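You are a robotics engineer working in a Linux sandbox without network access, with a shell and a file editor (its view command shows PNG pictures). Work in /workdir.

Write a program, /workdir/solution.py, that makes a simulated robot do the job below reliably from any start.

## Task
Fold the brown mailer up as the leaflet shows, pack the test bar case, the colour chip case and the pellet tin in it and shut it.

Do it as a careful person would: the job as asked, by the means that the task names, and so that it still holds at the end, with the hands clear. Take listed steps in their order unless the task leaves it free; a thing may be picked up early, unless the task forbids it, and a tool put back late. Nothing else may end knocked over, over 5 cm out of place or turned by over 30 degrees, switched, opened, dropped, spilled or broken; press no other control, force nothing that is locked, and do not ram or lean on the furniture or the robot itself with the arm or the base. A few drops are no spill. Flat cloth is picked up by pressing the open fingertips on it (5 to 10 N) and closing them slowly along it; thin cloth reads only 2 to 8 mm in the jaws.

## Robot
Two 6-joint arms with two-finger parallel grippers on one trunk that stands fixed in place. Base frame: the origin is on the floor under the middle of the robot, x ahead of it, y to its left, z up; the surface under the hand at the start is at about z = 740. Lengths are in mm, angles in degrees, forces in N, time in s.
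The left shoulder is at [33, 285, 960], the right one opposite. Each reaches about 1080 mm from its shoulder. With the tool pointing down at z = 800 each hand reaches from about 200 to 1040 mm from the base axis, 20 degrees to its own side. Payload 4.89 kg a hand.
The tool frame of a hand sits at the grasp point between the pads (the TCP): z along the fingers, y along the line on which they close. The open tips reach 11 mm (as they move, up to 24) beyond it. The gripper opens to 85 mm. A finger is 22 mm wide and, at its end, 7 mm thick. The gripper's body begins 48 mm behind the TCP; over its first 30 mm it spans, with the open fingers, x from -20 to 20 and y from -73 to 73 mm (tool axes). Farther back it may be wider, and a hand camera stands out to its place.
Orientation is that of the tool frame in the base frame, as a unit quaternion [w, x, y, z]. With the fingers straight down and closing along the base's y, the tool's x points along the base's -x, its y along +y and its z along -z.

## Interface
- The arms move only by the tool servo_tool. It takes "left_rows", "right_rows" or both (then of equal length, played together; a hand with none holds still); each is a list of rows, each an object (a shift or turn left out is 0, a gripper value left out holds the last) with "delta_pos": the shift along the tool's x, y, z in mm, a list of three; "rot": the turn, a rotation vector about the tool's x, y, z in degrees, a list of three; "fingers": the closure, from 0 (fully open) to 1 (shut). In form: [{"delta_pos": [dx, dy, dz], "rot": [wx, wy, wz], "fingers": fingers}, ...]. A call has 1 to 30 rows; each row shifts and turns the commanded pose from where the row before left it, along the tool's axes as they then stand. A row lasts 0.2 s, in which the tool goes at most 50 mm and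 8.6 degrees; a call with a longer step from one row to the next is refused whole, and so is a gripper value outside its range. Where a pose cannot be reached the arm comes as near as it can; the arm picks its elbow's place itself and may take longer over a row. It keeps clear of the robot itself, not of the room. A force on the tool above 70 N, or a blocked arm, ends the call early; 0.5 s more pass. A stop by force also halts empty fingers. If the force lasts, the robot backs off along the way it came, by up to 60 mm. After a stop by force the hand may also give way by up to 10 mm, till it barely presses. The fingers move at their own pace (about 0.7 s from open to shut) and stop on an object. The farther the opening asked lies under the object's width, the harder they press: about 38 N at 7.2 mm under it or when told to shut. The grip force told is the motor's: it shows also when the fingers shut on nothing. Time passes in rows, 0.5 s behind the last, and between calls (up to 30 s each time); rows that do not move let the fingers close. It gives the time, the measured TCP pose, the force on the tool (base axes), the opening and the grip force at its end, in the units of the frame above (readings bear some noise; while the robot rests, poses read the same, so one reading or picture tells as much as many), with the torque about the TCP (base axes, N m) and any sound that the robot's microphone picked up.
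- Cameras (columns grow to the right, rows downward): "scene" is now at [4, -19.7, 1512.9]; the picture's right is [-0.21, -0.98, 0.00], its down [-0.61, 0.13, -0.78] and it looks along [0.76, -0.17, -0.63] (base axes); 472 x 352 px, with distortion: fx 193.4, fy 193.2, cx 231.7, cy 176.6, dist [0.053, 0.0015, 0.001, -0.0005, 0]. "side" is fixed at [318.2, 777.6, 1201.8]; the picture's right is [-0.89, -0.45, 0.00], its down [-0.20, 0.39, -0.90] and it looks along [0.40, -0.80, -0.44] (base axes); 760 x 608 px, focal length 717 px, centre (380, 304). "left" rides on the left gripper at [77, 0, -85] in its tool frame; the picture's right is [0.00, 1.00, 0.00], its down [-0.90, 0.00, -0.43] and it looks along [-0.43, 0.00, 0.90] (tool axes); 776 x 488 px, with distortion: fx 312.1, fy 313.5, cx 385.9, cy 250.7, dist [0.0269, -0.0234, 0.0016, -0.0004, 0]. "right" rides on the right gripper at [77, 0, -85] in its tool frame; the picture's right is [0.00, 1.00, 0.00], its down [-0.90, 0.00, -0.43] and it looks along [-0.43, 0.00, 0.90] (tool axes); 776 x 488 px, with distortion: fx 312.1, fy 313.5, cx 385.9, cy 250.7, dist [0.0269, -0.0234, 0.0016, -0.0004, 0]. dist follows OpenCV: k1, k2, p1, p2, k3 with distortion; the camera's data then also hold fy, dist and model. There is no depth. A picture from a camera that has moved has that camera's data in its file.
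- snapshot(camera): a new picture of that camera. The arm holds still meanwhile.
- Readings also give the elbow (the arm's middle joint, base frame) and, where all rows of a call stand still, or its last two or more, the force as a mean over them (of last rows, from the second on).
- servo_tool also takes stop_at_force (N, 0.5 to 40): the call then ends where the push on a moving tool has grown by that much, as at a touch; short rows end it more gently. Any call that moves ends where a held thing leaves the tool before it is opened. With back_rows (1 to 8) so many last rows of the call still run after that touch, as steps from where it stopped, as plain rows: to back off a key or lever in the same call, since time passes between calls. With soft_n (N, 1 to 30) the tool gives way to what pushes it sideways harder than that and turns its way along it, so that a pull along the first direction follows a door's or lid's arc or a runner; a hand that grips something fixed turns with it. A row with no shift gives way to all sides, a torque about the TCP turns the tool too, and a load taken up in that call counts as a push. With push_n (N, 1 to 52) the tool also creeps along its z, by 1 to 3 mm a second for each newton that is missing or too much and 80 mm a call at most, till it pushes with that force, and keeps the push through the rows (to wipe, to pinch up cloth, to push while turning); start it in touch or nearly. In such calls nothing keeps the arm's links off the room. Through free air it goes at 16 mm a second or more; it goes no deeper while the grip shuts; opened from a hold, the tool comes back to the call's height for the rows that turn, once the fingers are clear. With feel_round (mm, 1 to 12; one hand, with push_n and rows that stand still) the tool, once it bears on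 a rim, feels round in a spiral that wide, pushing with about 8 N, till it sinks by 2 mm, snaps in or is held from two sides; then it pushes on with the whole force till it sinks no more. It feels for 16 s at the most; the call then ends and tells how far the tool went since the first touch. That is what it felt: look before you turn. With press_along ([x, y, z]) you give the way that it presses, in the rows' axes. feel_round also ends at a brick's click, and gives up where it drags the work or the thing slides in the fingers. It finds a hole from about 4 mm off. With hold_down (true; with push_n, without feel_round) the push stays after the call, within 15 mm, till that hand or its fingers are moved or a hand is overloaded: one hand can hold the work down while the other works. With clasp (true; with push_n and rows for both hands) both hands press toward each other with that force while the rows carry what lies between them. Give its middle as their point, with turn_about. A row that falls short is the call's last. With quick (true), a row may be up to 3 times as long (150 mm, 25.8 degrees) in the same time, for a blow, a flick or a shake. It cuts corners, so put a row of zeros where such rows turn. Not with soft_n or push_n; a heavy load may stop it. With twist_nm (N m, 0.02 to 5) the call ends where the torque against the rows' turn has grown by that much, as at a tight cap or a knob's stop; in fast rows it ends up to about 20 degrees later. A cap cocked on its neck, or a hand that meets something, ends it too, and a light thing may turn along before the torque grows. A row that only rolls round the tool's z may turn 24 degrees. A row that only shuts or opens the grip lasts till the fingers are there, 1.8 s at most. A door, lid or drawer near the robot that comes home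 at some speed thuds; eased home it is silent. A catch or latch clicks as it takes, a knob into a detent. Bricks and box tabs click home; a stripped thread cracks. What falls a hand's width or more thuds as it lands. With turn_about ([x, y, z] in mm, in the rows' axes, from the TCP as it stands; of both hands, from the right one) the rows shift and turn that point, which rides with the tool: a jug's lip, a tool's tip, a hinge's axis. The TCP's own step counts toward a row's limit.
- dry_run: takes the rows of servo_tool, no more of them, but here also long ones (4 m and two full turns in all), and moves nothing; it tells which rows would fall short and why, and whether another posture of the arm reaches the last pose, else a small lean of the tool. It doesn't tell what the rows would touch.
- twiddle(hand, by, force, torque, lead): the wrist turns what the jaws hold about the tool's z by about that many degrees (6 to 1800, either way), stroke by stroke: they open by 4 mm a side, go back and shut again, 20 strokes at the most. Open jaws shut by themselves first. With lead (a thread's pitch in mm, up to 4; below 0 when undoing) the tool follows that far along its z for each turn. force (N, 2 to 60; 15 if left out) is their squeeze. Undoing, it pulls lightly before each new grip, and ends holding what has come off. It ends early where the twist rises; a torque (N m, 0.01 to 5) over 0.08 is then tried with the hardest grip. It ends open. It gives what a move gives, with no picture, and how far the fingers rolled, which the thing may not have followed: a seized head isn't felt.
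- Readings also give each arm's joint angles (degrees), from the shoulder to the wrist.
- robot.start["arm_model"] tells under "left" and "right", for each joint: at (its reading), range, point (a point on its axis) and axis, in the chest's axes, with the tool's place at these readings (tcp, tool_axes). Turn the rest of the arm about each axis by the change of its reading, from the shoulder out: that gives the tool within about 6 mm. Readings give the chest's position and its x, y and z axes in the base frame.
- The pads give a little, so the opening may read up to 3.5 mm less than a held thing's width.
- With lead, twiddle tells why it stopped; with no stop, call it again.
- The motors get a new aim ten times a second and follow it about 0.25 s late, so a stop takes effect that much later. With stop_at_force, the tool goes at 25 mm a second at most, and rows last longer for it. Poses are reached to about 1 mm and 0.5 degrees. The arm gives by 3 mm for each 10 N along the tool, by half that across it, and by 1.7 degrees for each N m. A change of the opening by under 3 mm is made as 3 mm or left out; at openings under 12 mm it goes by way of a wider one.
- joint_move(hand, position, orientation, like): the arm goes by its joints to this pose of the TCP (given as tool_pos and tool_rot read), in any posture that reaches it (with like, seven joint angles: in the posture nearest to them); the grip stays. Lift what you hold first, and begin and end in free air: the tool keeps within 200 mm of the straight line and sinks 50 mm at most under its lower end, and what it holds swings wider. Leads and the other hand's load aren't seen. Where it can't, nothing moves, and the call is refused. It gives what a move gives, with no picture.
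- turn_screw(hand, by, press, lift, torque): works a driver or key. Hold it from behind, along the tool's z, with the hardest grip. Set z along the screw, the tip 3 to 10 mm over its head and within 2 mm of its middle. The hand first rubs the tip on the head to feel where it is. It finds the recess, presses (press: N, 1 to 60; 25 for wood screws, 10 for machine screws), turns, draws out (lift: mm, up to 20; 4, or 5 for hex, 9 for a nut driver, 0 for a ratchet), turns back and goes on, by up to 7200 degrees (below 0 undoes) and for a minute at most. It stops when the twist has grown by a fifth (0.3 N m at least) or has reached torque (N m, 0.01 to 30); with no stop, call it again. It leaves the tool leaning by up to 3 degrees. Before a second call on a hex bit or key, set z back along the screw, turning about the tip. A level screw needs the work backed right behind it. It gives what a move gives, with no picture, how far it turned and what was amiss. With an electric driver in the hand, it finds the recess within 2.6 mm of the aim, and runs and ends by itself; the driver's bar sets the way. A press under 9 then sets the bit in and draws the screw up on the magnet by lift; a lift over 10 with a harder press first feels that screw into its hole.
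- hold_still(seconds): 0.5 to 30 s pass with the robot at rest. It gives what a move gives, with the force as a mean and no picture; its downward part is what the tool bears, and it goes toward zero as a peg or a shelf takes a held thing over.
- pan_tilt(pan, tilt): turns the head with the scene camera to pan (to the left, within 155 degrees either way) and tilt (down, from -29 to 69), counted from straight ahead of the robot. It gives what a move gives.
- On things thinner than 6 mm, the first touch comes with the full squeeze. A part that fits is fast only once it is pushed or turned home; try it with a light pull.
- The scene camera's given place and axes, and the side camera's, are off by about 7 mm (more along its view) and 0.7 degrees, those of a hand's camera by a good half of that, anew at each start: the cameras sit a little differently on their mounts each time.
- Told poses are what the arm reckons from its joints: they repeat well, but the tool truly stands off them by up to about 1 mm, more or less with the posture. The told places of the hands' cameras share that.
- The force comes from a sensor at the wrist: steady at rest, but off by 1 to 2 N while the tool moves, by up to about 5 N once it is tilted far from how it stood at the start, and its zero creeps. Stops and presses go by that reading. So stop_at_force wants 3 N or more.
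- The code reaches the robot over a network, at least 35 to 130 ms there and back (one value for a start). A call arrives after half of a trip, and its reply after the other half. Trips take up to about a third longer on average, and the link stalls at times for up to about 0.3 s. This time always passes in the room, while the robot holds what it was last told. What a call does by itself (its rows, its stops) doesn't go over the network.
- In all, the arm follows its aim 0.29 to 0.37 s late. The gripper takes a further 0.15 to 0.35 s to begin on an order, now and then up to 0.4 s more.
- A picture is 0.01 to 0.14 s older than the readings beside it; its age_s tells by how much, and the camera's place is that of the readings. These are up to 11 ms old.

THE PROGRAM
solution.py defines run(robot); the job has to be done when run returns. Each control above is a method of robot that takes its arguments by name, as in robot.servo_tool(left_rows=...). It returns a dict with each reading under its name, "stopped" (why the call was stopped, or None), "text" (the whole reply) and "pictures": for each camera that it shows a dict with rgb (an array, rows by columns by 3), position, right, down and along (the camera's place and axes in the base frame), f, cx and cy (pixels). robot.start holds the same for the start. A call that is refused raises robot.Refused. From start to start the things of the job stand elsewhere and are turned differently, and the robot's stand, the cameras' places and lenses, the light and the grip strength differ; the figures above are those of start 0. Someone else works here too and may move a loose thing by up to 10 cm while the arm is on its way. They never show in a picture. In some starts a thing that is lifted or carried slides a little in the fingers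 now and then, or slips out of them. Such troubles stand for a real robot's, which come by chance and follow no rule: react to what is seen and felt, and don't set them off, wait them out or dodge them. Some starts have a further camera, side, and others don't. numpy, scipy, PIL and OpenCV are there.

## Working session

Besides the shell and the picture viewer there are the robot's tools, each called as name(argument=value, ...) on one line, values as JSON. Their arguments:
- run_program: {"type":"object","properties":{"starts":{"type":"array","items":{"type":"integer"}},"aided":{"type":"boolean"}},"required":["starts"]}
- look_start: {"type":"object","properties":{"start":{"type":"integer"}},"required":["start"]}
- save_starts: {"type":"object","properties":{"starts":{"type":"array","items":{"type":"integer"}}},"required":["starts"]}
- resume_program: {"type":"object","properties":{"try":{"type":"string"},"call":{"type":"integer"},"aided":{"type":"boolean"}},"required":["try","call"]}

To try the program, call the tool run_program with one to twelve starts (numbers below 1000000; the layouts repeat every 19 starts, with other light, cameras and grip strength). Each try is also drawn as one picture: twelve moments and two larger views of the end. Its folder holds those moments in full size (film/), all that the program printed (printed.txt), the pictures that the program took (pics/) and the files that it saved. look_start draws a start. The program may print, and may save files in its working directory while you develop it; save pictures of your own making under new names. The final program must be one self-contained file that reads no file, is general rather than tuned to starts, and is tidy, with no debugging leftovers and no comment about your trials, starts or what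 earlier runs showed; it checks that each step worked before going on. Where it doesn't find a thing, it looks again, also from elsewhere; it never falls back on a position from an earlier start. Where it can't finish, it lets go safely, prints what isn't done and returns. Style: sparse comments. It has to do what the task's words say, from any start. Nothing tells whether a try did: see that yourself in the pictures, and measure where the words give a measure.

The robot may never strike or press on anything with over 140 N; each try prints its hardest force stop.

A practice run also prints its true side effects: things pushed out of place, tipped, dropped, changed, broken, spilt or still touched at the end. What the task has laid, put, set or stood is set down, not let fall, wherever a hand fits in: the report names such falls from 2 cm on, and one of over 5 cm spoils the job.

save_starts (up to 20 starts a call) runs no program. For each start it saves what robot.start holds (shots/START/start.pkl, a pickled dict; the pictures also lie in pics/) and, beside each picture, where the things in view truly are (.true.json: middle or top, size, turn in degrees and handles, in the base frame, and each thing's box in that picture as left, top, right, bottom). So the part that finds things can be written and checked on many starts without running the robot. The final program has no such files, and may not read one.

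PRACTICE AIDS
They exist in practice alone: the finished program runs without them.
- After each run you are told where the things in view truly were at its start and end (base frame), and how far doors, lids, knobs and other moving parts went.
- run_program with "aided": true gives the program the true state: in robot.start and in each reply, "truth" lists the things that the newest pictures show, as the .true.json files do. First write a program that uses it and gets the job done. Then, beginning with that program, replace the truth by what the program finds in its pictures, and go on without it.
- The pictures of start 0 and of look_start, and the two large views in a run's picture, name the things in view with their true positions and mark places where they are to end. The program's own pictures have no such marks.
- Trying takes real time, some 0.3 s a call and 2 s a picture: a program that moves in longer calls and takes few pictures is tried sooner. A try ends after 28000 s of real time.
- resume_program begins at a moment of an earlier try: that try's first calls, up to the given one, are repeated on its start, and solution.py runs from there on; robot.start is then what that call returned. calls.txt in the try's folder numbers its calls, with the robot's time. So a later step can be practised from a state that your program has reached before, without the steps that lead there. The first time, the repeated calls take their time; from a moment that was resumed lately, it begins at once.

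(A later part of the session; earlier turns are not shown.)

```bash
cd /workdir && cat dev/job.py
```

```text
SHOULDERS = {-1: vec(33, 285), 1: vec(33, -285)}
# Places on small panels, where a fingertip has the best hold for sliding the blank.
PRESS_SPOTS = [(name, vec(side * u, v, 0)) for side in SIDES for name, u, v in (
    ('base', 200, 0), ('front', 120, -87), ('back', 120, 87), ('back', 113, 186), ('back', 50, 258), ('front', 55, -90))]


def chain(hinge, lengths, angles):
    """End of a row of panels, as (distance out, height), and its slope."""
    slopes = np.cumsum(angles)
    return vec(hinge, CARD / 2) + sum(n * vec(*cs(s)) for n, s in zip(lengths, slopes)), slopes[-1]


def home(side):
    return tip((side * 270, -50, 210), upright(), 40)


def ears(end):
    return [f'{hand} {end} ear' for hand in HANDS]


class Bench:
    """Looking, holding the mailer down and retrying. Places are (right, toward the lid, up) from the mailer's floor."""

    def __init__(self, robot):
        self.arms, self.eyes = Arms(robot), Eyes(robot)
        self.holder, self.way_out = None, []
        self.worked, self.load = (), None
        self.edge, self.places, self.bias, self.table_view = None, {}, np.zeros(3), None

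    @property
    def state(self):
        return self.eyes.state

    def middle(self):
        return vec(self.state['x'], self.state['y'], self.state['z']) + rot(Z, self.state['yaw']) @ MIDDLE

    def set_frame(self):
        x, y, z, yaw = (self.state[k] for k in ('x', 'y', 'z', 'yaw'))
        if abs(wrap(yaw + 90)) > 12 or x > 730:
            x, y, yaw = min(self.middle()[0] - MIDDLE[1], 700), self.middle()[1], -90
        self.arms.set_frame((x, y, z), yaw)

    def local(self, place):
        return self.arms.axes.T @ (place - self.arms.origin)

    def go(self, side, *way, **options):
        return self.arms.move({hand_of(side): list(way)}, **options)

    def free_sides(self):
        return [side for side in SIDES if not self.holder or side != self.holder[0]]

    def go_home(self, *sides):
        self.arms.move({hand_of(side): [home(side)] for side in sides}, rest=1)
        self.arms.sync(*map(hand_of, sides))

    def views(self, out=230, camera=0):
        ways = {}
        for side in self.free_sides():
            way = ways[hand_of(side)] = [watch(vec(side * out, -20, 360), (0, 40, 30), unit((side * camera, -0.2, 0)))]
            if self.arms.at(hand_of(side))[0][2] < 200:
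                way.insert(0, home(side))
        self.arms.move(ways, rest=2)
        self.arms.sync(*ways)
        return [self.eyes.take(hand) for hand in ways]

    def look(self, expected=None):
        self.eyes.track(self.views(), expected or {})
        self.set_frame()

    def overview(self):
        """A picture from the head, with both hands out of its way."""
        self.let_go()
        R = self.arms.axes.T @ upright(-X)
        self.arms.move({hand_of(side): [home(side)] * bool(self.edge) + [(self.local(vec(450, -side * 410, 1110)), R, OPEN)]
                        for side in SIDES}, rest=1)
        return self.eyes.take('scene')

    def hold(self, side, spot, R, force, gap=0, drag=(0, 0, 0)):
        """Pins the mailer down with one hand, then looks at it with the other."""
        arms, hand = self.arms, hand_of(side)
        if self.holder == (side, spot) and arms.force(hand)[2] > force / 2:
            return
        self.let_go()
        u, v, z = spot
        self.way_out = [tip((u + side * 12, v, 125), R, gap), tip((side * 215, v - 20, 175), R, gap)]
        self.go(side, home(side), *reversed(self.way_out), tip((u, v, 85), R, gap))
        self.holder = side, spot
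        touched = arms.feel(hand, (z - 73) * Z, 6, 5) if z < 20 else False
        if touched or not arms.feel(hand, -30 * Z, 4, 2) or abs(arms.fingertip(hand)[2] - z) > 9:
            raise Trouble('the holding hand did not meet the card where it should')
        arms.press(hand, force, drag)
        self.look()

    def let_go(self):
        if self.holder:
            side, hand = self.holder[0], hand_of(self.holder[0])
            self.holder = None
            self.arms.shift(hand, (115 - self.arms.fingertip(hand)[2]) * Z, step=20, rest=2)
            self.arms.sync(hand)
            self.go(side, *self.way_out, home(side))

    def withdraw(self):
        """Takes the hands out from wherever they are."""
        arms = self.arms
        for side in self.free_sides():
            hand = hand_of(side)
            arms.sync(hand)
            if arms.fingertip(hand)[2] < 190:
                arms.shift(hand, -70 * arms.at(hand)[1][:, 2], step=10, rest=2)
                arms.sync(hand)
                arms.shift(hand, max(0, 250 - arms.fingertip(hand)[2]) * Z, step=20)
            self.go_home(side)
        self.let_go()

    def achieve(self, what, act, *arguments, tries=4):
        """Repeats a step, which tells whether it worked, until it has."""
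        for attempt in range(tries):
            try:
                if attempt and self.edge:
                    self.withdraw()
                    self.look({k: self.state[k] for k in self.worked})
                if act(*arguments, attempt):
                    return
                print(f'{what}: not yet done')
            except Trouble as trouble:
                print(f'{what}: {trouble}')
        raise Trouble(f'could not {what}')


class Handling(Bench):
    """Finds the things on the table, makes room and lays the blank straight."""

    def survey(self, attempt):
        arms, state = self.arms, self.state
        arms.call('pan_tilt', pan=(0, 10, -10, 0)[attempt], tilt=45)
        picture = self.overview()
        rough = find_blank(picture, state)
        if not rough:
            raise Trouble('the mailer was not seen')
        self.eyes.state = rough
        self.set_frame()
        self.go_home(*SIDES)
        p, R = self.local(self.middle()), lean(-Y, 10)
        self.go(1, tip(p + 150 * Z, R), tip(p + 25 * Z, R))
        if not arms.feel('right', -50 * Z):
            raise Trouble('the table was not felt')
        rough['z'] += arms.fingertip('right')[2] - CARD - 2
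        arms.shift('right', 150 * Z)
        self.set_frame()
        self.eyes.calibrate(self.views() + self.views(240, 1) + self.views(140, -1))
        self.set_frame()
        seen, _ = fit([picture], rough, {'x': 20, 'y': 20, 'yaw': 10}, (4, 2))
        self.bias = np.clip(vec(self.state['x'] - seen['x'], self.state['y'] - seen['y'], 0), -25, 25)
        self.edge = find_edge(picture, self.state) + self.bias[0]
        self.table_view = picture
        self.note_spots(picture)
        self.views()
        return True

    def note_spots(self, picture):
        spots = find_spots(picture, self.state, grid((self.edge + 240, 0), 225, 590, 4, self.state['z']))
        self.places.update({name: place + self.bias * (picture.camera == 'scene') for name, place in spots.items()})

    def side_for(self, place):
        return 1 if self.local(place)[0] > 0 else -1

    def close_look(self, name, side, place, size):
        picture = self.eyes.take(hand_of(side))
        return find_thing(picture, self.state, name, grid(place, size, size, 0.8, self.state['z']))

    def guesses(self, name):
        if name in self.places:
            yield self.places[name]
        self.note_spots(self.overview())
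        if name in self.places:
            yield self.places[name]
        yield self.middle()
        for y in (-330, 330, -520, 520):
            for ahead in (130, 340):
                yield vec(self.edge + ahead, y, self.state['z'])

    def seek(self, name):
        """Looks for a thing where it was last seen, then elsewhere; leaves a hand above it."""
        for place in self.guesses(name):
            for _ in range(3):
                side, target = self.side_for(place), self.local(place)
                if side * self.arms.at(hand_of(-side))[0][0] > -200:
                    self.go_home(-side)
                eye = self.local(vec(min(place[0] - 20, 730), place[1], place[2] + 345))
                self.go(side, watch(eye, target), rest=2)
                thing = self.close_look(name, side, place, 180)
                if not thing:
                    break
                near, place = np.linalg.norm(thing.place - place) < 60, thing.place
                if near and (thing.sure or name != TIN):
                    self.places[name] = place
                    return thing
        raise Trouble(f'the {name} was not found')

    def inside(self, place):
        u, v, _ = self.local(place)
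        return abs(u) < 90 and abs(v) < 56

    def pick(self, name, thing):
        """Grips a thing across its width; gives the side of the hand that has it."""
        arms, width = self.arms, SIZES[name][1]
        side = self.side_for(thing.place)
        hand, gap = hand_of(side), width + (12 if self.inside(thing.place) else 26)

        def above(thing, height):
            camera = rot(Z, -side * 45) @ -Y if self.inside(thing.place) else -Y
            if thing.yaw is not None:
                camera = arms.axes.T @ vec(*cs(thing.yaw), 0)
                camera *= -1 if camera[1] > 0 else 1
            back = vec(*SHOULDERS[side] - thing.place[:2], 0)
            tilt = np.clip((np.linalg.norm(back) - 845) / 5, 0, 20)
            return tip(self.local(thing.place) + (height + tilt / 3) * Z, lean(arms.axes.T @ back, tilt, camera), gap)
        self.go(side, above(thing, 260), above(thing, 85), rest=2)
        again = self.close_look(name, side, thing.place, 120)
        if not again or np.linalg.norm(again.place - thing.place) > 10:
            raise Trouble(f'the {name} has been moved')
        self.go(side, above(thing, 75 if self.inside(thing.place) else 30))
        if self.go(side, above(thing, 8 if self.inside(thing.place) else 5), step=4, stop_at_force=6):
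            raise Trouble(f'a finger met something beside the {name}')
        rise = reach(width) - reach(gap)
        arms.shift(hand, -rise * arms.at(hand)[1][:, 2], width - 8, rest=5)
        if abs(arms.gap(hand) - width + 1) > 4.5:
            arms.shift(hand, rise * Z, OPEN if not self.inside(thing.place) else gap, rest=4)
            raise Trouble(f'the {name} was not gripped squarely')
        self.load = name, side, arms.at(hand)
        return side

    def withdraw(self):
        """First puts back what a hand still holds."""
        if self.load:
            name, side, (p, R) = self.load
            self.load = None
            self.arms.wait(0.5)
            if abs(self.arms.gap(hand_of(side)) - SIZES[name][1]) < 6:
                self.arms.sync(hand_of(side))
                now, held = self.arms.at(hand_of(side))
                self.carry(name, side, [(now * (1, 1, 0) + 100 * Z, held, None), (p + 85 * Z, R, None), (p + 10 * Z, R, None)])
                self.set_down(side, 10, 10)
                self.places[name] = self.arms.origin + self.arms.axes @ (p * (1, 1, 0))
        super().withdraw()

    def carry(self, name, side, way):
        self.go(side, *way, step=20, laden=True)
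        if self.arms.gap(hand_of(side)) < SIZES[name][1] - 6:
            raise Trouble(f'the {name} slipped out')

    def set_down(self, side, depth, spread):
        """Lowers what the hand holds until it stands, and lets go."""
        arms, hand = self.arms, hand_of(side)
        arms.feel(hand, -(depth + 6) * Z, 3, 2, laden=True)
        self.load = None
        arms.shift(hand, 0 * Z, arms.gap(hand) + spread, rest=4)
        arms.shift(hand, 40 * Z, step=10)

    def route(self, x):
        """Places and turns of the blank's middle on its way to lying straight with its floor at x."""
        start, yaw = self.middle(), self.state['yaw']
        goal = vec(x + MIDDLE[1], 0, start[2])
        steps = max(2, int(np.linalg.norm(goal - start) / 15))
        return ([(place, yaw) for place in np.linspace(start, goal, steps)]
                + [(goal, yaw + turn) for turn in span(0, wrap(-90 - yaw), 4)])

    def stations(self):
        """Where the floor has to lie to raise the front wall off the table, and where the lid is within reach."""
        far = max(545, self.edge + 147)
        return far, min(far, 630)

    def room(self, place):
        """How far a place is from all that the blank will cover."""
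        far, near = self.stations()
        poses = self.route(far) + [(vec(near + MIDDLE[1], 0, place[2]), -90)]
        outline = np.concatenate([marks[:, :2] for marks in MARKS.values()]) - MIDDLE[:2]
        return min(np.linalg.norm(outline - ((place - middle) @ rot(Z, yaw))[:2], axis=1).min() for middle, yaw in poses)

    def in_the_way(self, name, place, margin):
        stretch = np.linalg.norm(place[:2] - SHOULDERS[self.side_for(place)])
        return self.room(place) < np.hypot(*SIZES[name][:2]) / 2 + margin or stretch > 920 - margin

    def parking(self, name, place):
        side, view = self.side_for(place), self.table_view
        spots = grid((self.edge + 210, -side * 400), 131, 121, 20, place[2]).reshape(-1, 3)
        for spot in sorted(spots, key=lambda spot: np.linalg.norm(spot - place)):
            patch = grid(spot - self.bias, 70, 70, 10, spot[2])
            empty = (sample(view.table, view.project(patch, self.state)) > 0.5) | (np.linalg.norm(patch - place, axis=-1) < 70)
            apart = all(np.linalg.norm(spot - other) > 140 for key, other in self.places.items() if key != name)
            if apart and empty.mean() > 0.9 and not self.in_the_way(name, spot, 90):
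                return spot
        raise Trouble(f'no free place for the {name}')

    def put_aside(self, name, attempt):
        thing = self.seek(name)
        if self.in_the_way(name, thing.place, 75):
            shift = self.local(self.parking(name, thing.place)) - self.local(thing.place)
            side = self.pick(name, thing)
            p, R = self.arms.at(hand_of(side))
            self.carry(name, side, [(p + 24 * Z, R, None), (p + shift + 24 * Z, R, None), (p + shift + 8 * Z, R, None)])
            self.set_down(side, 8, 16)
            self.arms.shift(hand_of(side), 150 * Z)
            self.places[name] = thing.place + self.arms.axes @ shift
            thing = self.seek(name)
        return not self.in_the_way(name, thing.place, 75)

    def slide(self, x):
        """Slides the blank along its route as far as one hold of two fingertips allows."""
        route = self.route(x)
        spots = [spot for name, spot in PRESS_SPOTS if abs(self.state[name]) < 5]
        tracks = [np.array([middle + rot(Z, yaw) @ (spot - MIDDLE) for middle, yaw in route]) for spot in spots]

        def merit(pair):
            good = pair[0][:, 1] - pair[1][:, 1] > 190
            for side, track in zip(SIDES, pair):
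                good &= (track[:, 0] > max(self.edge + 30, 410)) & (np.linalg.norm(track[:, :2] - SHOULDERS[side], axis=1) < 855)
            apart = np.linalg.norm(pair[0][0] - pair[1][0])
            return int(np.cumprod(good).sum()) * (apart > 290), apart
        pair = max(((a, b) for a in tracks for b in tracks), key=merit)
        count = merit(pair)[0]
< truncated lines 324-389 >
...  self.go(1, home(1), pad(vec(200, -128, 150), R, -Y))
        if self.state['front'] < 15:
            z0 = self.floor_at(1, vec(25, -128, 0), R, -Y)
            depth = self.preload(1, at, -Y, 15 + 2 * attempt)
            self.go(1, *(at(depth, a) for a in span(2, 36, 2)), rest=4)
            self.go(1, *(at(depth * a / 36, a) for a in span(33, 18, 3)), at(-3, 16), at(-12, 16))
        else:
            self.go(1, at(-40, 30, 50))
        R = lean(-Y, 35, X)
        self.go(1, at(-12, 5, 50), step=10)
        self.get_under(1, at(9, 7, 50))
        self.go(1, *(at(11, a, 50, 2) for a in span(10, 163, 6)))
        self.arms.wait(8)
        self.go(1, *(at(11, a, 50, 2) for a in span(155, 75, 8)), at(-20, 75, 50, 2))
        self.look({'front': 90, **dict.fromkeys(ears('front'), -30)})
        return self.state['front'] > 80

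    def back_wall(self, attempt):
        self.worked = ['back', 'lid', *ears('back')]
        self.hold(-1, (-178, 0, CARD), lean(-X, 30, -X), 50, OPEN)

        def lid_end(angle, bend):
            bend *= min(1, angle / 15)
            return chain(56.5, (63.1, 109.4, 21), (angle, bend, bend * 0.15))

        def edge(depth, angle=0):
            (v, z), slope = lid_end(angle, 11)
            return pad(vec(82.4 - depth, v, z - CARD / 2 + z0), rot(X, slope / 2) @ lean(X, 6), X)

        def under(angle, u=64):
            (v, z), slope = lid_end(angle, 8)
            c, s = cs(slope)
            behind = 1.3 + 11 * s
            return pad(vec(u, v + behind * s, z - behind * c - 12 * np.clip((130 - slope) / 40, 0, 1)), lean(X, 55), X)

        def wall(angle):
            c, s = cs(angle)
            normal, late = vec(0, s, -c), np.clip((angle - 95) / 45, 0, 1)
            R = lean(vec(*cs(35 + 20 * late), 0), 65 - 32 * late, vec(*cs(20 * late - 55), 0))
            off = 1.3 + abs(normal @ R) @ (11, 5, 0)
            return tip(vec(72 - 10 * late, 56.5 + 50 * c, 1.3 + 50 * s) + normal * off, R)
        self.go(1, home(1))
        R = lean(X, 55)
        if self.state['back'] < 9:
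            z0 = self.floor_at(1, vec(90, 250, 0), lean(X, 6), X)
            depth = self.preload(1, edge, X, 4.5 + attempt)
            self.go(1, *(edge(depth + a / 14, a) for a in span(1, 31, 2)), step=10, rest=4)
            self.go(1, *(edge(depth + 1, a) for a in span(28, 16, 3)), edge(-2, 14), edge(-14, 14), step=10)
            self.go(1, pad(vec(100, 246, 40), R, X), step=15)
        else:
            self.go(1, pad(vec(230, 246, 100), R, X), pad(vec(170, 246, 14), R, X))
        self.go(1, pad(vec(90, 246, 12), R, X), step=15)
        self.get_under(1, pad(vec(64, 246, 12), R, X))
        self.go(1, *(under(a) for a in span(10, 134, 5)), step=20, rest=10)
        self.go(1, *(under(a) for a in span(128, 58, 7)), under(58, 170))
        p, R, _ = wall(50)
        self.go(1, *((p + d, R, 0) for d in ((170, 40, 90), (110, 30, 10), (30, 20, 0))))
        self.go(1, *(wall(a) for a in [*span(55, 150, 6), *span(152, 161, 2)]), step=20)
        self.arms.wait(9)
        self.go(1, *(wall(a) for a in span(150, 70, 8)), (p + (110, 0, 20), R, 0), (p + (200, 0, 100), R, 0))
        self.look({'back': 87, 'lid': 0, **dict.fromkeys(ears('back'), -30)})
        return self.state['back'] > 78

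    def hold_floor(self, side):
        self.hold(side, (side * 35, -5, CARD), lean(side * X, 8, (side * 0.6, -1, 0)), 40)

    def fold_ears(self, side, attempt):
        names = [f'{hand_of(side)} {end} ear' for end in ('front', 'back')]
        self.worked = names
        self.hold_floor(-side)
        R = lean(side * X, 50)

        def at(end, angle, out=0, up=0):
            c, s = cs(angle)
            off = 1.3 + 4.5 * abs(s) + 10 * abs(c)
            return tip((side * (95 + 37 * c + off * s + out), end * (58 - 37 * s + off * c), 15 + up), R)
        self.go(side, home(side))
        for end, name in zip((-1, 1), names):
            if self.state[name] < 70:
                self.go(side, *(tip((side * u, end * v, z), R) for u, v, z in ((205, 135, 80), (128, 135, 15), (128, 80, 15))),
                        *(at(end, a) for a in span(0, 149, 10)))
                self.arms.wait(6)
                self.go(side, *(at(end, a) for a in span(135, 85, 12)), at(end, 85, 40, 20), at(end, 85, 110, 70))
        self.look(dict.fromkeys(names, 87))
        return min(self.state[name] for name in names) > 65

    def side_panels(self, side):
        return [f'{hand_of(side)} {name}' for name in ('wall', 'top', 'inner')]

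    def side_wall(self, side, attempt):
        self.worked = names = self.side_panels(side)
        self.hold_floor(-side)
        out, R = side * X, lean(side * X, 40)

        def edge(depth, slope=0):
            (r, z), _ = chain(161.3, (6.9, 61.8 - depth), (slope / 2, slope / 2))
            R = lean(out, 4 + max(slope - 12, 0) / 2) @ upright().T @ rot(out, np.clip(2.5 * (slope - 2), 0, 22)) @ upright()
            return pad(vec(side * r, 0, z - CARD / 2 + z0), R, out)

        def under(angle, length=46):
            p, slope = chain(98.3, (63, 6.9, length), (angle, min(8, angle), min(15 + angle, 32)))
            c, s = cs(slope)
            return pad(vec(side * (p[0] + 2 * s), 0, p[1] - 2 * c), R, out)
        self.go(side, home(side))
        if sum(self.state[name] for name in names) < 15:
            z0 = self.floor_at(side, vec(side * 238, 0, 0), lean(out, 4), out)
            depth = self.preload(side, edge, out, 8 + attempt)
            self.go(side, *(edge(depth, slope) for slope in span(2, 55, 3)), rest=3)
            p, lifted, gap = edge(depth, 55)
            self.go(side, (p + 25 * out, lifted, gap), (p + 70 * out + 10 * Z, lifted, gap), step=10)
        self.go(side, pad(vec(side * 255, 0, 40), R, out), pad(vec(side * 240, 0, 7), R, out))
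        self.get_under(side, pad(vec(side * 221, 0, 7), R, out), under(1))
        self.go(side, *(under(a) for a in span(4, 92, 7)), step=20, rest=10)
        self.go(side, *(under(a) for a in span(85, 25, 8)), under(20, 100))
        self.look(dict(zip(names, (48, 4, 26))))
        return self.state[names[0]] > 30

    def inner_wall(self, side, attempt):
        self.worked = names = self.side_panels(side)
        self.hold_floor(-side)
        arms, hand, out = self.arms, hand_of(side), side * X

        def at(p, tilt, gap):
            return pad(vec(side * p[0], 0, p[1]), lean(out, tilt), -out, gap)

        def rising(angle, length):
            p, slope = chain(98.3, (63, 6.9, length), (angle, 4, 28))
            c, s = cs(slope)
            return at(p + 9 * vec(s, -c), np.interp(angle, (25, 90), (50, 28)), 20)

        def rolling(slope):
            top = np.clip(slope - 35, 0, 92)
            p, _ = chain(98.3, (63, 6.9, np.interp(slope, (118, 150), (10, 46))), (90, top, slope - top))
            p = p + (1.3 + 7 * np.clip((65 - slope) / 50, 0, 1)) * vec(*cs(slope))
            tilt = min(25, (180 - slope) * 0.45)
            return at(p, tilt, max((101 - p[0]) / cs(tilt)[0], np.interp(slope, (140, 160), (30, 0))))
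        arms.clicks = 0
        self.go(side, home(side))
        if not self.rolled(names):
            self.go(side, rising(20, 110), rising(20, 70), rising(25, 40))
            self.go(side, *(rising(a, np.interp(a, (25, 80), (40, 10))) for a in span(30, 90, 7)), step=15, rest=2)
            self.go(side, *(rolling(slope) for slope in span(40, 150, 6)), step=5, rest=2)
            # The tabs drag on the floor from here on, so the finger slides up the wall as it pushes.
            self.go(side, *(at((u, z), tilt, 101 - u) for u, z, tilt in (
                (73, 22, 9), (77, 23, 6), (81, 24.5, 4), (85, 26, 2), (88, 27, 1), (90, 28, 0))), step=1.5, rest=2)
            p, R, _ = at((90.1, 28), 0, 11)
            self.go(side, (p, R, 7), rest=4)
            self.go(side, (p - 8 * Z, R, 7), step=2, rest=4)
            self.go(side, (p - 8 * Z, R, 34), rest=3)
            arms.shift(hand, 85 * Z)
        for v, z in ((0, 53), (-28, 51), (28, 51)):
            if v == 0 or arms.clicks < 2:
                self.go(side, *(tip((side * 94.5, v, height), upright()) for height in (110, 76)))
                self.go(side, tip((side * 94.5, v, z), upright()), step=3, rest=4)
                arms.shift(hand, 55 * Z)
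        self.go(side, tip((side * 150, -20, 150), upright()))
        self.look(dict.fromkeys(names, 90))
        return self.rolled(names)

    def rolled(self, names):
        return self.state[names[0]] > 80 and sum(self.state[name] for name in names) > 245

    def stowed(self, name, thing):
        """Whether a thing lies clear of the wings and the tuck, and a case at its own end."""
        length, width, _ = SIZES[name]
        u, v, _ = self.local(thing.place)
        c, s = abs(vec(*cs(thing.yaw - self.state['yaw']))) if name != TIN else (0, 1)
        across, along = (length * c + width * s) / 2, (length * s + width * c) / 2
        at_its_end = {BAR: u + across < -31, CHIPS: u - across > 25, TIN: True}[name]
        return thing.sure and at_its_end and abs(u) + across < 84 and -53 < v - along and v + along < 58

    def pack(self, name, attempt):
        self.worked = ()
        self.let_go()
        if not attempt:
            self.look()
        arms, width, end = self.arms, SIZES[name][1], {BAR: -1, CHIPS: 1, TIN: 0}[name]
        thing = self.seek(name)
        if self.stowed(name, thing):
            return True
        floor = 0 if self.inside(thing.place) else CARD
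        side = self.pick(name, thing)
        hand = hand_of(side)
        p, held = arms.at(hand)
        R = upright(-Y if end else rot(Z, -side * 45) @ -Y)
        goal = vec(end * 20 if end else -3, 3 if end else 0, p[2] + floor)
        if floor:
            beside = vec(side * 200, -10, p[2])
            self.carry(name, side, [(p + 24 * Z, held, None), (beside + 24 * Z, R, None), (beside + 85 * Z, R, None)])
        else:
            self.carry(name, side, [(p + 26 * Z, held, None)])
        self.carry(name, side, [(goal + (82 if floor else 26) * Z, R, None)])
        self.places[name] = arms.origin + arms.axes @ (goal * (1, 1, 0))
        self.go(side, (goal + 9 * Z, R, None), step=5, stop_at_force=5, laden=True)
        if arms.at(hand)[0][2] > goal[2] + 11:
            raise Trouble(f'the {name} met something on its way down')
        self.set_down(side, 9, 8 if end else 7)
        if end:
            start, stop = end * (-width / 2), end * (79 - width - 12.5)
            self.go(side, tip((start, 3, 42), R), rest=3)
            self.go(side, tip((start, 3, 8), R), tip((stop, 3, 8), R), step=8, rest=2)
            self.go(side, tip((stop - end * 15, 3, 10), R))
        arms.shift(hand, (255 - arms.fingertip(hand)[2]) * Z)
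        return self.stowed(name, self.seek(name))

    def hold_wall(self, side):
        self.hold(side, (side * 102, -15, 63), lean(side * X, 25, side * X), 40)

    def bend_tuck(self, attempt):
        self.worked = ['tuck', 'lid']
        self.hold_wall(-1)

        def at(roll, gap=17, u=62):
            R = lean(X, 72, -X) @ rot(Z, -roll)
            across = R[:, 1] * np.sign(R[:, 1] @ vec(0, *cs(roll)))
            edge = vec(u, 59.5 - 9 * max(0, -cs(roll)[0]), 162 + (u - 62) * 0.32)
            return tip(edge + 11 * R[:, 0] + across * (gap / 2 if gap < 20 else 0), R, gap)
        self.go(1, home(1), at(0, 70, 220), at(0, 70))
        self.go(1, at(0, 40), at(10), at(20), step=3, rest=3)
        self.go(1, *(at(a) for a in span(25, 98, 6)))
        self.arms.wait(6)
        self.go(1, *(at(a) for a in span(92, 60, 8)), at(60, 40), rest=3)
        self.go(1, at(60, 40, 220))
        self.look({'tuck': 52, 'lid': 0})
        return self.state['tuck'] > 35

    def bend_wing(self, side, attempt):
        name = hand_of(side) + ' wing'
        self.worked = [name]
        self.hold_wall(-side)
        R = lean(side * X, 65)

        def at(angle, out=0, up=0):
            c, s = cs(angle)
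            off = 1.3 + 4.5 * abs(s) + 10 * abs(c)
            return tip((side * (87 + 35 * c + off * s + out), 60 - 35 * s + off * c, 104 + up), R)
        self.go(side, home(side), at(-35, 90, 20), at(-35), *(at(a) for a in span(-20, 152, 10)))
        self.arms.wait(6)
        self.go(side, *(at(a) for a in span(140, 85, 12)), at(85, 110, 30))
        self.look({name: 89})
        return self.state[name] > 78

    def shut(self, attempt):
        self.worked = ['lid', 'tuck']
        self.hold_wall(-1)
        arms = self.arms

        def at(lid, tuck, away=0):
            (c, s), (ct, st) = cs(lid), cs(lid + tuck)
            off = 1.3 + away + 6 * np.clip((110 - lid - tuck) / 50, 0, 1)
            p = vec(0, 57 - 109.4 * s - 39 * st + off * ct, 64.4 + 109.4 * c + 39 * ct + off * st)
            return pad(p, lean(-Y, 25, X), -Y, 50)
        lid, tuck = self.state['lid'], self.state['tuck']
        p, R, gap = at(lid, tuck, 25)
        self.go(1, home(1), (p + (200, -30, 30), R, gap), (p + 30 * Z, R, gap), (p, R, gap))
        way = [(0, 55), (10, 70), (20, 84), (30, 96), (38, 105), (44, 112), (50, 116), (55, 118), (60, 118), (64, 116)]
        self.go(1, at(lid, tuck), *(at(*w) for w in way if w[0] > lid), step=6, rest=2)
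        zero = arms.force('right')[2]
        for v, z, tilt in ((-3, 84, 14), (-8, 76, 5), (-12, 68, 0), (-15, 59, -4)):
            self.go(1, pad(vec(0, v, z), lean(-Y, tilt, X), Y, 50), step=3, turn=4, rest=2)
            if arms.force('right')[2] - zero > 11 and z > 60:
                raise Trouble('the lid met something')
        arms.wait(10)
        arms.shift('right', 60 * Z, step=5)
        self.let_go()
        self.look({'lid': 90, 'tuck': 89})
        return self.state['lid'] > 85


def steps(job):
    yield 'find the mailer', job.survey
    for name in sorted(SIZES, key=lambda name: -abs(job.places.get(name, Z)[1])):
        yield f'make room beside the {name}', job.put_aside, name
    far, near = job.stations()
    yield 'lay the mailer straight', job.lay_straight, far
    yield 'raise the front wall', job.front_wall
    if near < far:
        yield 'draw the mailer nearer', job.lay_straight, near
    yield 'raise the back wall', job.back_wall
    for side in (1, -1):
        yield f'fold the {hand_of(side)} ears in', job.fold_ears, side
    for side in (-1, 1):
        yield f'raise the {hand_of(side)} wall', job.side_wall, side
    for side in (1, -1):
        yield f'lock the {hand_of(side)} inner wall', job.inner_wall, side
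    for name in SIZES:
        yield f'pack the {name}', job.pack, name
    yield 'bend the left wing', job.bend_wing, -1
    yield 'bend the tuck', job.bend_tuck
    yield 'bend the right wing', job.bend_wing, 1
    yield 'shut the lid', job.shut


def run(robot):
    job = Folding(robot)
    try:
        for step in steps(job):
            job.achieve(*step)
        print('The mailer is folded, packed and shut.')
    except (Trouble, robot.Refused) as trouble:
        print(f'Not done: {trouble}; the steps after it are left undone too.')
        job.withdraw()
```

```bash
cd /workdir && sed -n 320,392p dev/job.py; cat dev/dbg.py; cat dev/v.py
```

```text
            apart = np.linalg.norm(pair[0][0] - pair[1][0])
            return int(np.cumprod(good).sum()) * (apart > 290), apart
        pair = max(((a, b) for a in tracks for b in tracks), key=merit)
        count = merit(pair)[0]
        if count < 2:
            raise Trouble('no hold for sliding the mailer')

        def ways(steps, height):
            return {hand_of(side): [tip(self.local(track[i]) + height * Z, lean(side * X, 8)) for i in steps]
                    for side, track in zip(SIDES, pair)}
        self.arms.move(ways([0], 160))
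        self.arms.move(ways([0], 14))
        self.arms.move(ways([0], -6), step=4, rest=1)
        self.arms.move(ways(range(count), -6), step=16, rest=1)
        self.arms.move(ways([count - 1], 14), step=5)
        self.arms.move(ways([count - 1], 220))
        middle, self.state['yaw'] = route[count - 1]
        self.state['x'], self.state['y'], _ = middle - rot(Z, self.state['yaw']) @ MIDDLE
        self.set_frame()
        self.look()

    def lay_straight(self, x, attempt):
        self.let_go()
        self.look()
        for _ in range(6):
            if abs(self.state['x'] - x) < 7 and abs(self.state['y']) < 25 and abs(wrap(self.state['yaw'] + 90)) < 3:
                return True
            self.slide(x)


class Folding(Handling):
    """The steps of the leaflet. Card springs back, so each crease is bent well past its angle and held there."""

    def floor_at(self, side, p, R, out):
        """Lowers one fingertip onto the table at p; gives its height there."""
        hand = hand_of(side)
        self.go(side, pad(p + 50 * Z, R, out), pad(p + 6 * Z, R, out))
        if not self.arms.feel(hand, -12 * Z):
            raise Trouble('the table was not felt')
        height = (self.arms.at(hand)[0] - pad(p, R, out)[0])[2] - 0.4
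        if height > 3.5:
            raise Trouble('the finger came down on something')
        return height

    def preload(self, side, at, out, force):
        """Pushes on the card's edge until friction will lift it; gives the depth that it took."""
        hand = hand_of(side)
        self.go(side, at(-6), step=2, rest=2)
        zero, depth = self.arms.force(hand), 1.0
        for _ in range(6):
            self.go(side, at(depth), step=2, rest=2)
            missing = force - (self.arms.force(hand) - zero) @ out
            if missing < 0.15 * force:
                return depth
            depth += min(missing / 3, 3.5)
        raise Trouble('the edge of the card was not felt')

    def get_under(self, side, *way):
        if self.go(side, *way, step=4, stop_at_force=7):
            raise Trouble('the finger did not get under the card')

    def front_wall(self, attempt):
        self.worked = ['front', *ears('front')]
        self.hold(-1, (15, 34, CARD), lean(-X, 33, -X), 50, drag=-3 * Y)
        R, z0 = lean(-Y, 6, X), 0

        def at(depth, angle=0, u=25, behind=0):
            c, s = cs(angle)
            return pad(vec(u, -56.5 - (63 - depth) * c - behind * s, z0 + (63 - depth) * s - behind * c), R, -Y)
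        self.go(1, home(1), pad(vec(200, -128, 150), R, -Y))
        if self.state['front'] < 15:
            z0 = self.floor_at(1, vec(25, -128, 0), R, -Y)
            depth = self.preload(1, at, -Y, 15 + 2 * attempt)

import time, pickle
np.set_printoptions(precision=1, suppress=True, linewidth=220)
_log=open('log.txt','w'); _print=print
def print(*a): _print(*a,file=_log,flush=True)
TH={}; SPY=[None]
class Spy:
    def __init__(s,r,n=0): s.r=r; s.start=r.start; s.Refused=r.Refused; s.n=n; s.last=r.start; SPY[0]=s; s.t=r.start.get('time',0)
    def __getattr__(s,k):
        def f(**kw):
            o=getattr(s.r,k)(**kw); s.n+=1; s.last=o; s.t=o.get('time',s.t)
            if k=='snapshot': TH.update({t['name'].replace('brown mailer ',''):{**t,'n':s.n} for t in o.get('truth',[])})
            if o.get('stopped') and 'as much as was asked' not in o['stopped']: print('  !! STOP',s.n,o['stopped'][:110])
            if o.get('heard'): print('  SOUND',s.n,o['heard'])
            if k!='snapshot' and 'left_ft_force' in o:
                print('   c',s.n,k[:5],f"t={s.t:.0f}",*(f"{h[0]}:{JOB[0].arms.local((vec(*o[h+'_tool_pos']),np.eye(3)))[0]} F={JOB[0].arms.axes.T@vec(*o[h+'_ft_force'])} o={o[h+'_opening']}" for h in HANDS if h+'_rows' in kw or k!='servo_tool'),'touch' if o.get('stopped') else '',
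                      *(f"{TN[n]}={t['now']:.0f}" for n,t in ((t['name'].replace('brown mailer ',''),t) for t in o.get('truth',[])) if n in TN and TN[n] in JOB[0].worked))
            return o
        return f
JOB=[None]
TN={'front wall':'front','back wall':'back','lid':'lid','tuck flap':'tuck'}
for h in HANDS: TN.update({f'{h} front ear':f'{h} front ear',f'{h} back ear':f'{h} back ear',f'{h} outer wall':f'{h} wall',f'{h} wall top':f'{h} top',f'{h} inner wall':f'{h} inner',f'{h} lid wing':f'{h} wing'})
def ab(n): return ''.join(w[0] for w in n.split()).upper()+('g' if 'wing' in n else '') if ' ' in n else n
def report(tag,st,share,keys):
    m=TH.get('brown mailer'); tr={TN[n]:t['now'] for n,t in TH.items() if n in TN and t['n']>SPY[0].n-2}
    o=f"  {tag} #{SPY[0].n} q={share:.2f} at={vec(st['x'],st['y'],st['yaw'])}"
    if m and m['n']>SPY[0].n-2: o+=f" err={vec(st['x']-m['centre'][0],st['y']-m['centre'][1],wrap(st['yaw']-m['yaw']))}"
    o+=' '+' '.join(f"{ab(k)}={st[k]:.0f}"+(f"/{tr[k]:.0f}" if k in tr else '') for k in PANELS if k in keys or abs(st[k]-tr.get(k,st[k]))>4)
    print(o)
def hook(cls,name,after):
    old=getattr(cls,name)
    def f(s,*a,**k):
        r=old(s,*a,**k); after(s,r,*a); return r
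    setattr(cls,name,f)
def _tracked(s,r,P,e):
    report('look',s.state,s.share,e); LOOKS.append((SPY[0].n,[p.camera for p in P],e,dict(s.state),{n:t for n,t in TH.items() if t['n']>SPY[0].n-2},dict(s.whites))); pickle.dump(LOOKS,open('looks.pkl','wb'))
LOOKS=[]
hook(Eyes,'track',_tracked)
hook(Eyes,'calibrate',lambda s,r,P:(report('cal',s.state,1,()),print('  z',s.state['z'],*(vec(*(s.state[k] for k in MOUNTS[h])) for h in HANDS))))
def _thing(s,r,name,*a):
    t=TH.get(name)
    print('  see',SPY[0].n,name[:4],r and (s.local(r.place)[:2],r.sure),r and t and ((r.place-t['centre'])[:2],r.yaw is not None and round(wrap(r.yaw-t['yaw'],180),1),t['centre'][2],t['tilt']))
hook(Handling,'close_look',_thing)
hook(Handling,'note_spots',lambda s,r,p:print('  spots edge',round(s.edge),{k[:4]:((v-TH[k]['centre'])[:2] if k in TH else v[:2]) for k,v in s.places.items()}))
_achieve=Bench.achieve
SKIP=[None]
def achieve(s,what,*a,**k):
    if SKIP[0] and SKIP[0]!=what: return
    SKIP[0]=None
    print('STEP',what,'call',SPY[0].n,f't={SPY[0].t:.0f}')
    d={k:v for k,v in vars(s).items() if k not in('arms','eyes','table_view')}
    SAVED[what]=pickle.dumps((SPY[0].n,d,s.eyes.state,s.eyes.whites,s.arms.aim,s.arms.origin,s.arms.axes)); pickle.dump(SAVED,open('saved.pkl','wb'))
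    if what==globals().get('UNTIL'): raise SystemExit
    return _achieve(s,what,*a,**k)
SAVED={}
Bench.achieve=achieve
_init=Bench.__init__
def init(s,robot):
    _init(s,robot); JOB[0]=s
    if 'RESUME' in globals():
        n,d,s.eyes.state,s.eyes.whites,s.arms.aim,s.arms.origin,s.arms.axes=pickle.loads(RESUME[1]); vars(s).update(d); SKIP[0]=RESUME[0]; SPY[0].n=n
Bench.__init__=init
_run=run
def run(robot):
    t=time.time()
    try: _run(Spy(robot))
    except SystemExit: pass
    print('END',f't={SPY[0].t:.0f} real={time.time()-t:.0f}')
import sys,glob,pickle,time,json; sys.path.insert(0,'/workdir/dev')
import util
from PIL import Image
exec(open('/workdir/dev/core.py').read()+open('/workdir/dev/see.py').read())
np.set_printoptions(precision=2,suppress=True,linewidth=200)
def pic(path):
    path=path.rsplit('.png',1)[0]; return Picture(path.split('_')[-1],util.load(path))
def blank_state(x,y,yaw): return {**{k:0.0 for k in PANELS},**{k:0.0 for h in HANDS for k in MOUNTS[h]},'x':x,'y':y,'z':740.,'yaw':yaw}
def ringwhite(p,st):
    m=p.silhouette(st,placed(st)); ring=(cv2.dilate(m,np.ones((61,61),np.uint8))>cv2.dilate(m,np.ones((21,21),np.uint8)))&p.free
    px=p.rgb[ring]; px=px[px.sum(1)>=np.percentile(px.sum(1),50)]
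    return np.median(px,0)
def truepose(th):
    # least squares over all listed centres of a flat blank
    C={'':(0,0),'front wall':(0,-88),'back wall':(0,88.05),'lid':(0,174.3),'tuck flap':(0,257)}
    A=[];B=[]
    for n,t in th.items():
        n=n.replace('brown mailer','').strip(); s=1 if n.startswith('right') else -1
        q=C.get(n) or {'outer wall':(s*129.8,0),'wall top':(s*164.75,0),'inner wall':(s*199.1,0)}.get(n.split(' ',1)[-1])
        if q is not None and 'centre' in t: A.append(complex(*q));B.append(complex(*t['centre'][:2]))
    A=np.array(A);B=np.array(B); r=((B-B.mean())*np.conj(A-A.mean())).sum(); r/=abs(r); c=B.mean()-r*A.mean()
    return c.real,c.imag,np.degrees(np.angle(r)),np.abs(c+r*A-B).max(),len(A)
def overlay(p,st,scale=1):
    im=p.rgb.astype(np.uint8).copy(); im=cv2.resize(im,None,fx=scale,fy=scale,interpolation=cv2.INTER_CUBIC); fr=placed(st)
    for n,pn in PANELS.items():
        px=(p.project(p.face(fr[n],pn[3]),st)+.5)*scale-.5; cv2.polylines(im,[np.round(px*8).astype(np.int32)],True,(255,0,255),1,cv2.LINE_AA,3)
    return im
```

```bash
cd /workdir && ./L 034 | head -70; ls runs/034_start1/pics | head -50; nproc
```

```text
== 034_start1
STEP find the mailer call 0 t=0
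  cal #16 q=1.00 at=[779.3  50.7 138.3] err=[-0.7  0.7  0.3] 
  z 739.7433164562617 [ -0.8   0.7 -12.9   0.   -0.1   0.1] [-2.   2.1 -3.3 -0.2  0.1 -0.6]
  spots edge 468 {'test': array([-6. , -1.7]), 'colo': array([-8. , -1.7]), 'pell': array([-2. ,  2.3])}
STEP make room beside the pellet tin call 19 t=37
  see 22 pell (array([370.7, -19.6]), np.False_) (array([-3.6, -0.1]), False, 749.0, 0)
  see 24 pell (array([371.5, -19.6]), np.False_) (array([-3.6, -0.9]), False, 749.0, 0)
  see 26 pell (array([371.5, -19.6]), np.False_) (array([-3.6, -0.9]), False, 749.0, 0)
  spots edge 468 {'test': array([-6. , -1.7]), 'colo': array([-8. , -1.7]), 'pell': array([-2. ,  2.3])}
  see 30 pell (array([370.7, -19.6]), np.False_) (array([-3.6, -0.1]), False, 749.0, 0)
  see 32 pell (array([370.7, -19.6]), np.False_) (array([-3.6, -0.1]), False, 749.0, 0)
  see 34 pell (array([370.7, -19.6]), np.False_) (array([-3.6, -0.1]), False, 749.0, 0)
  see 36 pell None None
  see 38 pell (array([371.2, -16.9]), np.True_) (array([-0.9, -0.6]), False, 749.0, 0)
  see 40 pell (array([371.2, -15.3]), np.False_) (array([ 0.7, -0.6]), False, 749.0, 0)
  see 42 pell (array([371.2, -15.3]), np.False_) (array([ 0.7, -0.6]), False, 749.0, 0)
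  see 44 pell (array([370.4, -17.3]), np.True_) (array([-1.3,  0.2]), False, 749.0, 0)
  see 46 pell (array([371.2, -14.9]), np.False_) (array([ 1.1, -0.6]), False, 749.0, 0)
  see 48 pell (array([371.2, -19.7]), np.False_) (array([-3.7, -0.6]), False, 749.0, 0)
  see 50 pell (array([-316. ,  -55.3]), np.False_) (array([-39.3, 686.6]), False, 749.0, 0)
  see 52 pell (array([-286.4,   86.3]), np.False_) (array([102.3, 657. ]), False, 749.0, 0)
  see 54 pell (array([-286.4,   87.1]), np.False_) (array([103.1, 657. ]), False, 749.0, 0)
  see 56 pell (array([-286.4,   86.7]), np.False_) (array([102.7, 657. ]), False, 749.0, 0)
  see 58 pell (array([-286.4,   87.5]), np.False_) (array([103.5, 657. ]), False, 749.0, 0)
  see 60 pell (array([-286.4,   87.5]), np.False_) (array([103.5, 657. ]), False, 749.0, 0)
  see 62 pell (array([378.8, -19.3]), np.True_) (array([-3.3, -8.2]), False, 749.0, 0)
  see 64 pell (array([370.8, -19.3]), np.False_) (array([-3.3, -0.2]), False, 749.0, 0)
  see 66 pell (array([370.8, -19.3]), np.False_) (array([-3.3, -0.2]), False, 749.0, 0)
  see 68 pell (array([369.2, -16.5]), np.True_) (array([-0.5,  1.4]), False, 749.0, 0)
  see 70 pell (array([370.8, -18.9]), np.False_) (array([-2.9, -0.2]), False, 749.0, 0)
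  see 72 pell (array([370.8, -18.9]), np.False_) (array([-2.9, -0.2]), False, 749.0, 0)
  see 74 pell None None
  see 76 pell None None
make room beside the pellet tin: the pellet tin was not found
  look #81 q=1.00 at=[779.6  50.7 138.4] err=[-0.4  0.7  0.4] 
  see 84 pell (array([371.5, -18.8]), np.False_) (array([-2.8, -0.9]), False, 749.0, 0)
  see 86 pell (array([370.7, -19.6]), np.False_) (array([-3.6, -0.1]), False, 749.0, 0)
  see 88 pell (array([370.7, -19.6]), np.False_) (array([-3.6, -0.1]), False, 749.0, 0)
  spots edge 468 {'test': array([-6. , -1.7]), 'colo': array([-8. , -1.7]), 'pell': array([-2. ,  2.3])}
  see 92 pell (array([371.5, -18.8]), np.False_) (array([-2.8, -0.9]), False, 749.0, 0)
  see 94 pell (array([370.7, -18.8]), np.False_) (array([-2.8, -0.1]), False, 749.0, 0)
  see 96 pell (array([371.5, -15.6]), np.False_) (array([ 0.4, -0.9]), False, 749.0, 0)
  see 98 pell None None
  see 100 pell (array([371.2, -16.9]), np.True_) (array([-0.9, -0.6]), False, 749.0, 0)
  see 102 pell (array([371.2, -19.3]), np.False_) (array([-3.3, -0.6]), False, 749.0, 0)
  see 104 pell (array([371.2, -19.3]), np.False_) (array([-3.3, -0.6]), False, 749.0, 0)
  see 106 pell (array([369.6, -17.3]), np.True_) (array([-1.3,  1. ]), False, 749.0, 0)
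  see 108 pell (array([371.2, -19.7]), np.False_) (array([-3.7, -0.6]), False, 749.0, 0)
  see 110 pell (array([370.4, -18.9]), np.False_) (array([-2.9,  0.2]), False, 749.0, 0)
  see 112 pell (array([-319.2,  -59.3]), np.False_) (array([-43.3, 689.8]), False, 749.0, 0)
  see 114 pell (array([-316. ,  -55.3]), np.False_) (array([-39.3, 686.6]), False, 749.0, 0)
  see 116 pell (array([-286.4,   87.1]), np.False_) (array([103.1, 657. ]), False, 749.0, 0)
  see 118 pell (array([-286.4,   86.7]), np.False_) (array([102.7, 657. ]), False, 749.0, 0)
  see 120 pell (array([-286.4,   87.5]), np.False_) (array([103.5, 657. ]), False, 749.0, 0)
  see 122 pell (array([-286.4,   87.5]), np.False_) (array([103.5, 657. ]), False, 749.0, 0)
  see 124 pell (array([378.8, -18.5]), np.False_) (array([-2.5, -8.2]), False, 749.0, 0)
  see 126 pell (array([371.6, -19.3]), np.False_) (array([-3.3, -1. ]), False, 749.0, 0)
  see 128 pell (array([370.8, -19.3]), np.False_) (array([-3.3, -0.2]), False, 749.0, 0)
  see 130 pell (array([369.2, -17.3]), np.True_) (array([-1.3,  1.4]), False, 749.0, 0)
  see 132 pell (array([371.6, -15.7]), np.False_) (array([ 0.3, -1. ]), False, 749.0, 0)
  see 134 pell (array([370.8, -19.7]), np.False_) (array([-3.7, -0.2]), False, 749.0, 0)
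  see 136 pell None None
  see 138 pell None None
make room beside the pellet tin: the pellet tin was not found
  look #143 q=0.98 at=[779.4  50.7 138.4] err=[-0.6  0.7  0.4] 
  see 146 pell (array([370.7, -18.8]), np.False_) (array([-2.8, -0.1]), False, 749.0, 0)
  see 148 pell (array([370.7, -19.6]), np.False_) (array([-3.6, -0.1]), False, 749.0, 0)
  see 150 pell (array([371.5, -19.6]), np.False_) (array([-3.6, -0.9]), False, 749.0, 0)
  spots edge 468 {'test': array([-6. , -1.7]), 'colo': array([-8. , -1.7]), 'pell': array([-2. ,  2.3])}
000_left.json
000_left.png
000_right.json
000_right.png
000_scene.json
000_scene.png
000_side.json
000_side.png
003_scene.json
003_scene.png
012_left.json
012_left.png
013_right.json
013_right.png
015_left.json
015_left.png
016_right.json
016_right.png
019_left.json
019_left.png
020_right.json
020_right.png
023_left.json
023_left.png
024_right.json
024_right.png
027_right.json
027_right.png
030_right.json
030_right.png
032_right.json
032_right.png
034_scene.json
034_scene.png
036_right.json
036_right.png
038_right.json
038_right.png
041_right.json
041_right.png
043_right.json
043_right.png
046_right.json
046_right.png
048_right.json
048_right.png
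050_right.json
050_right.png
053_right.json
053_right.png
2
```

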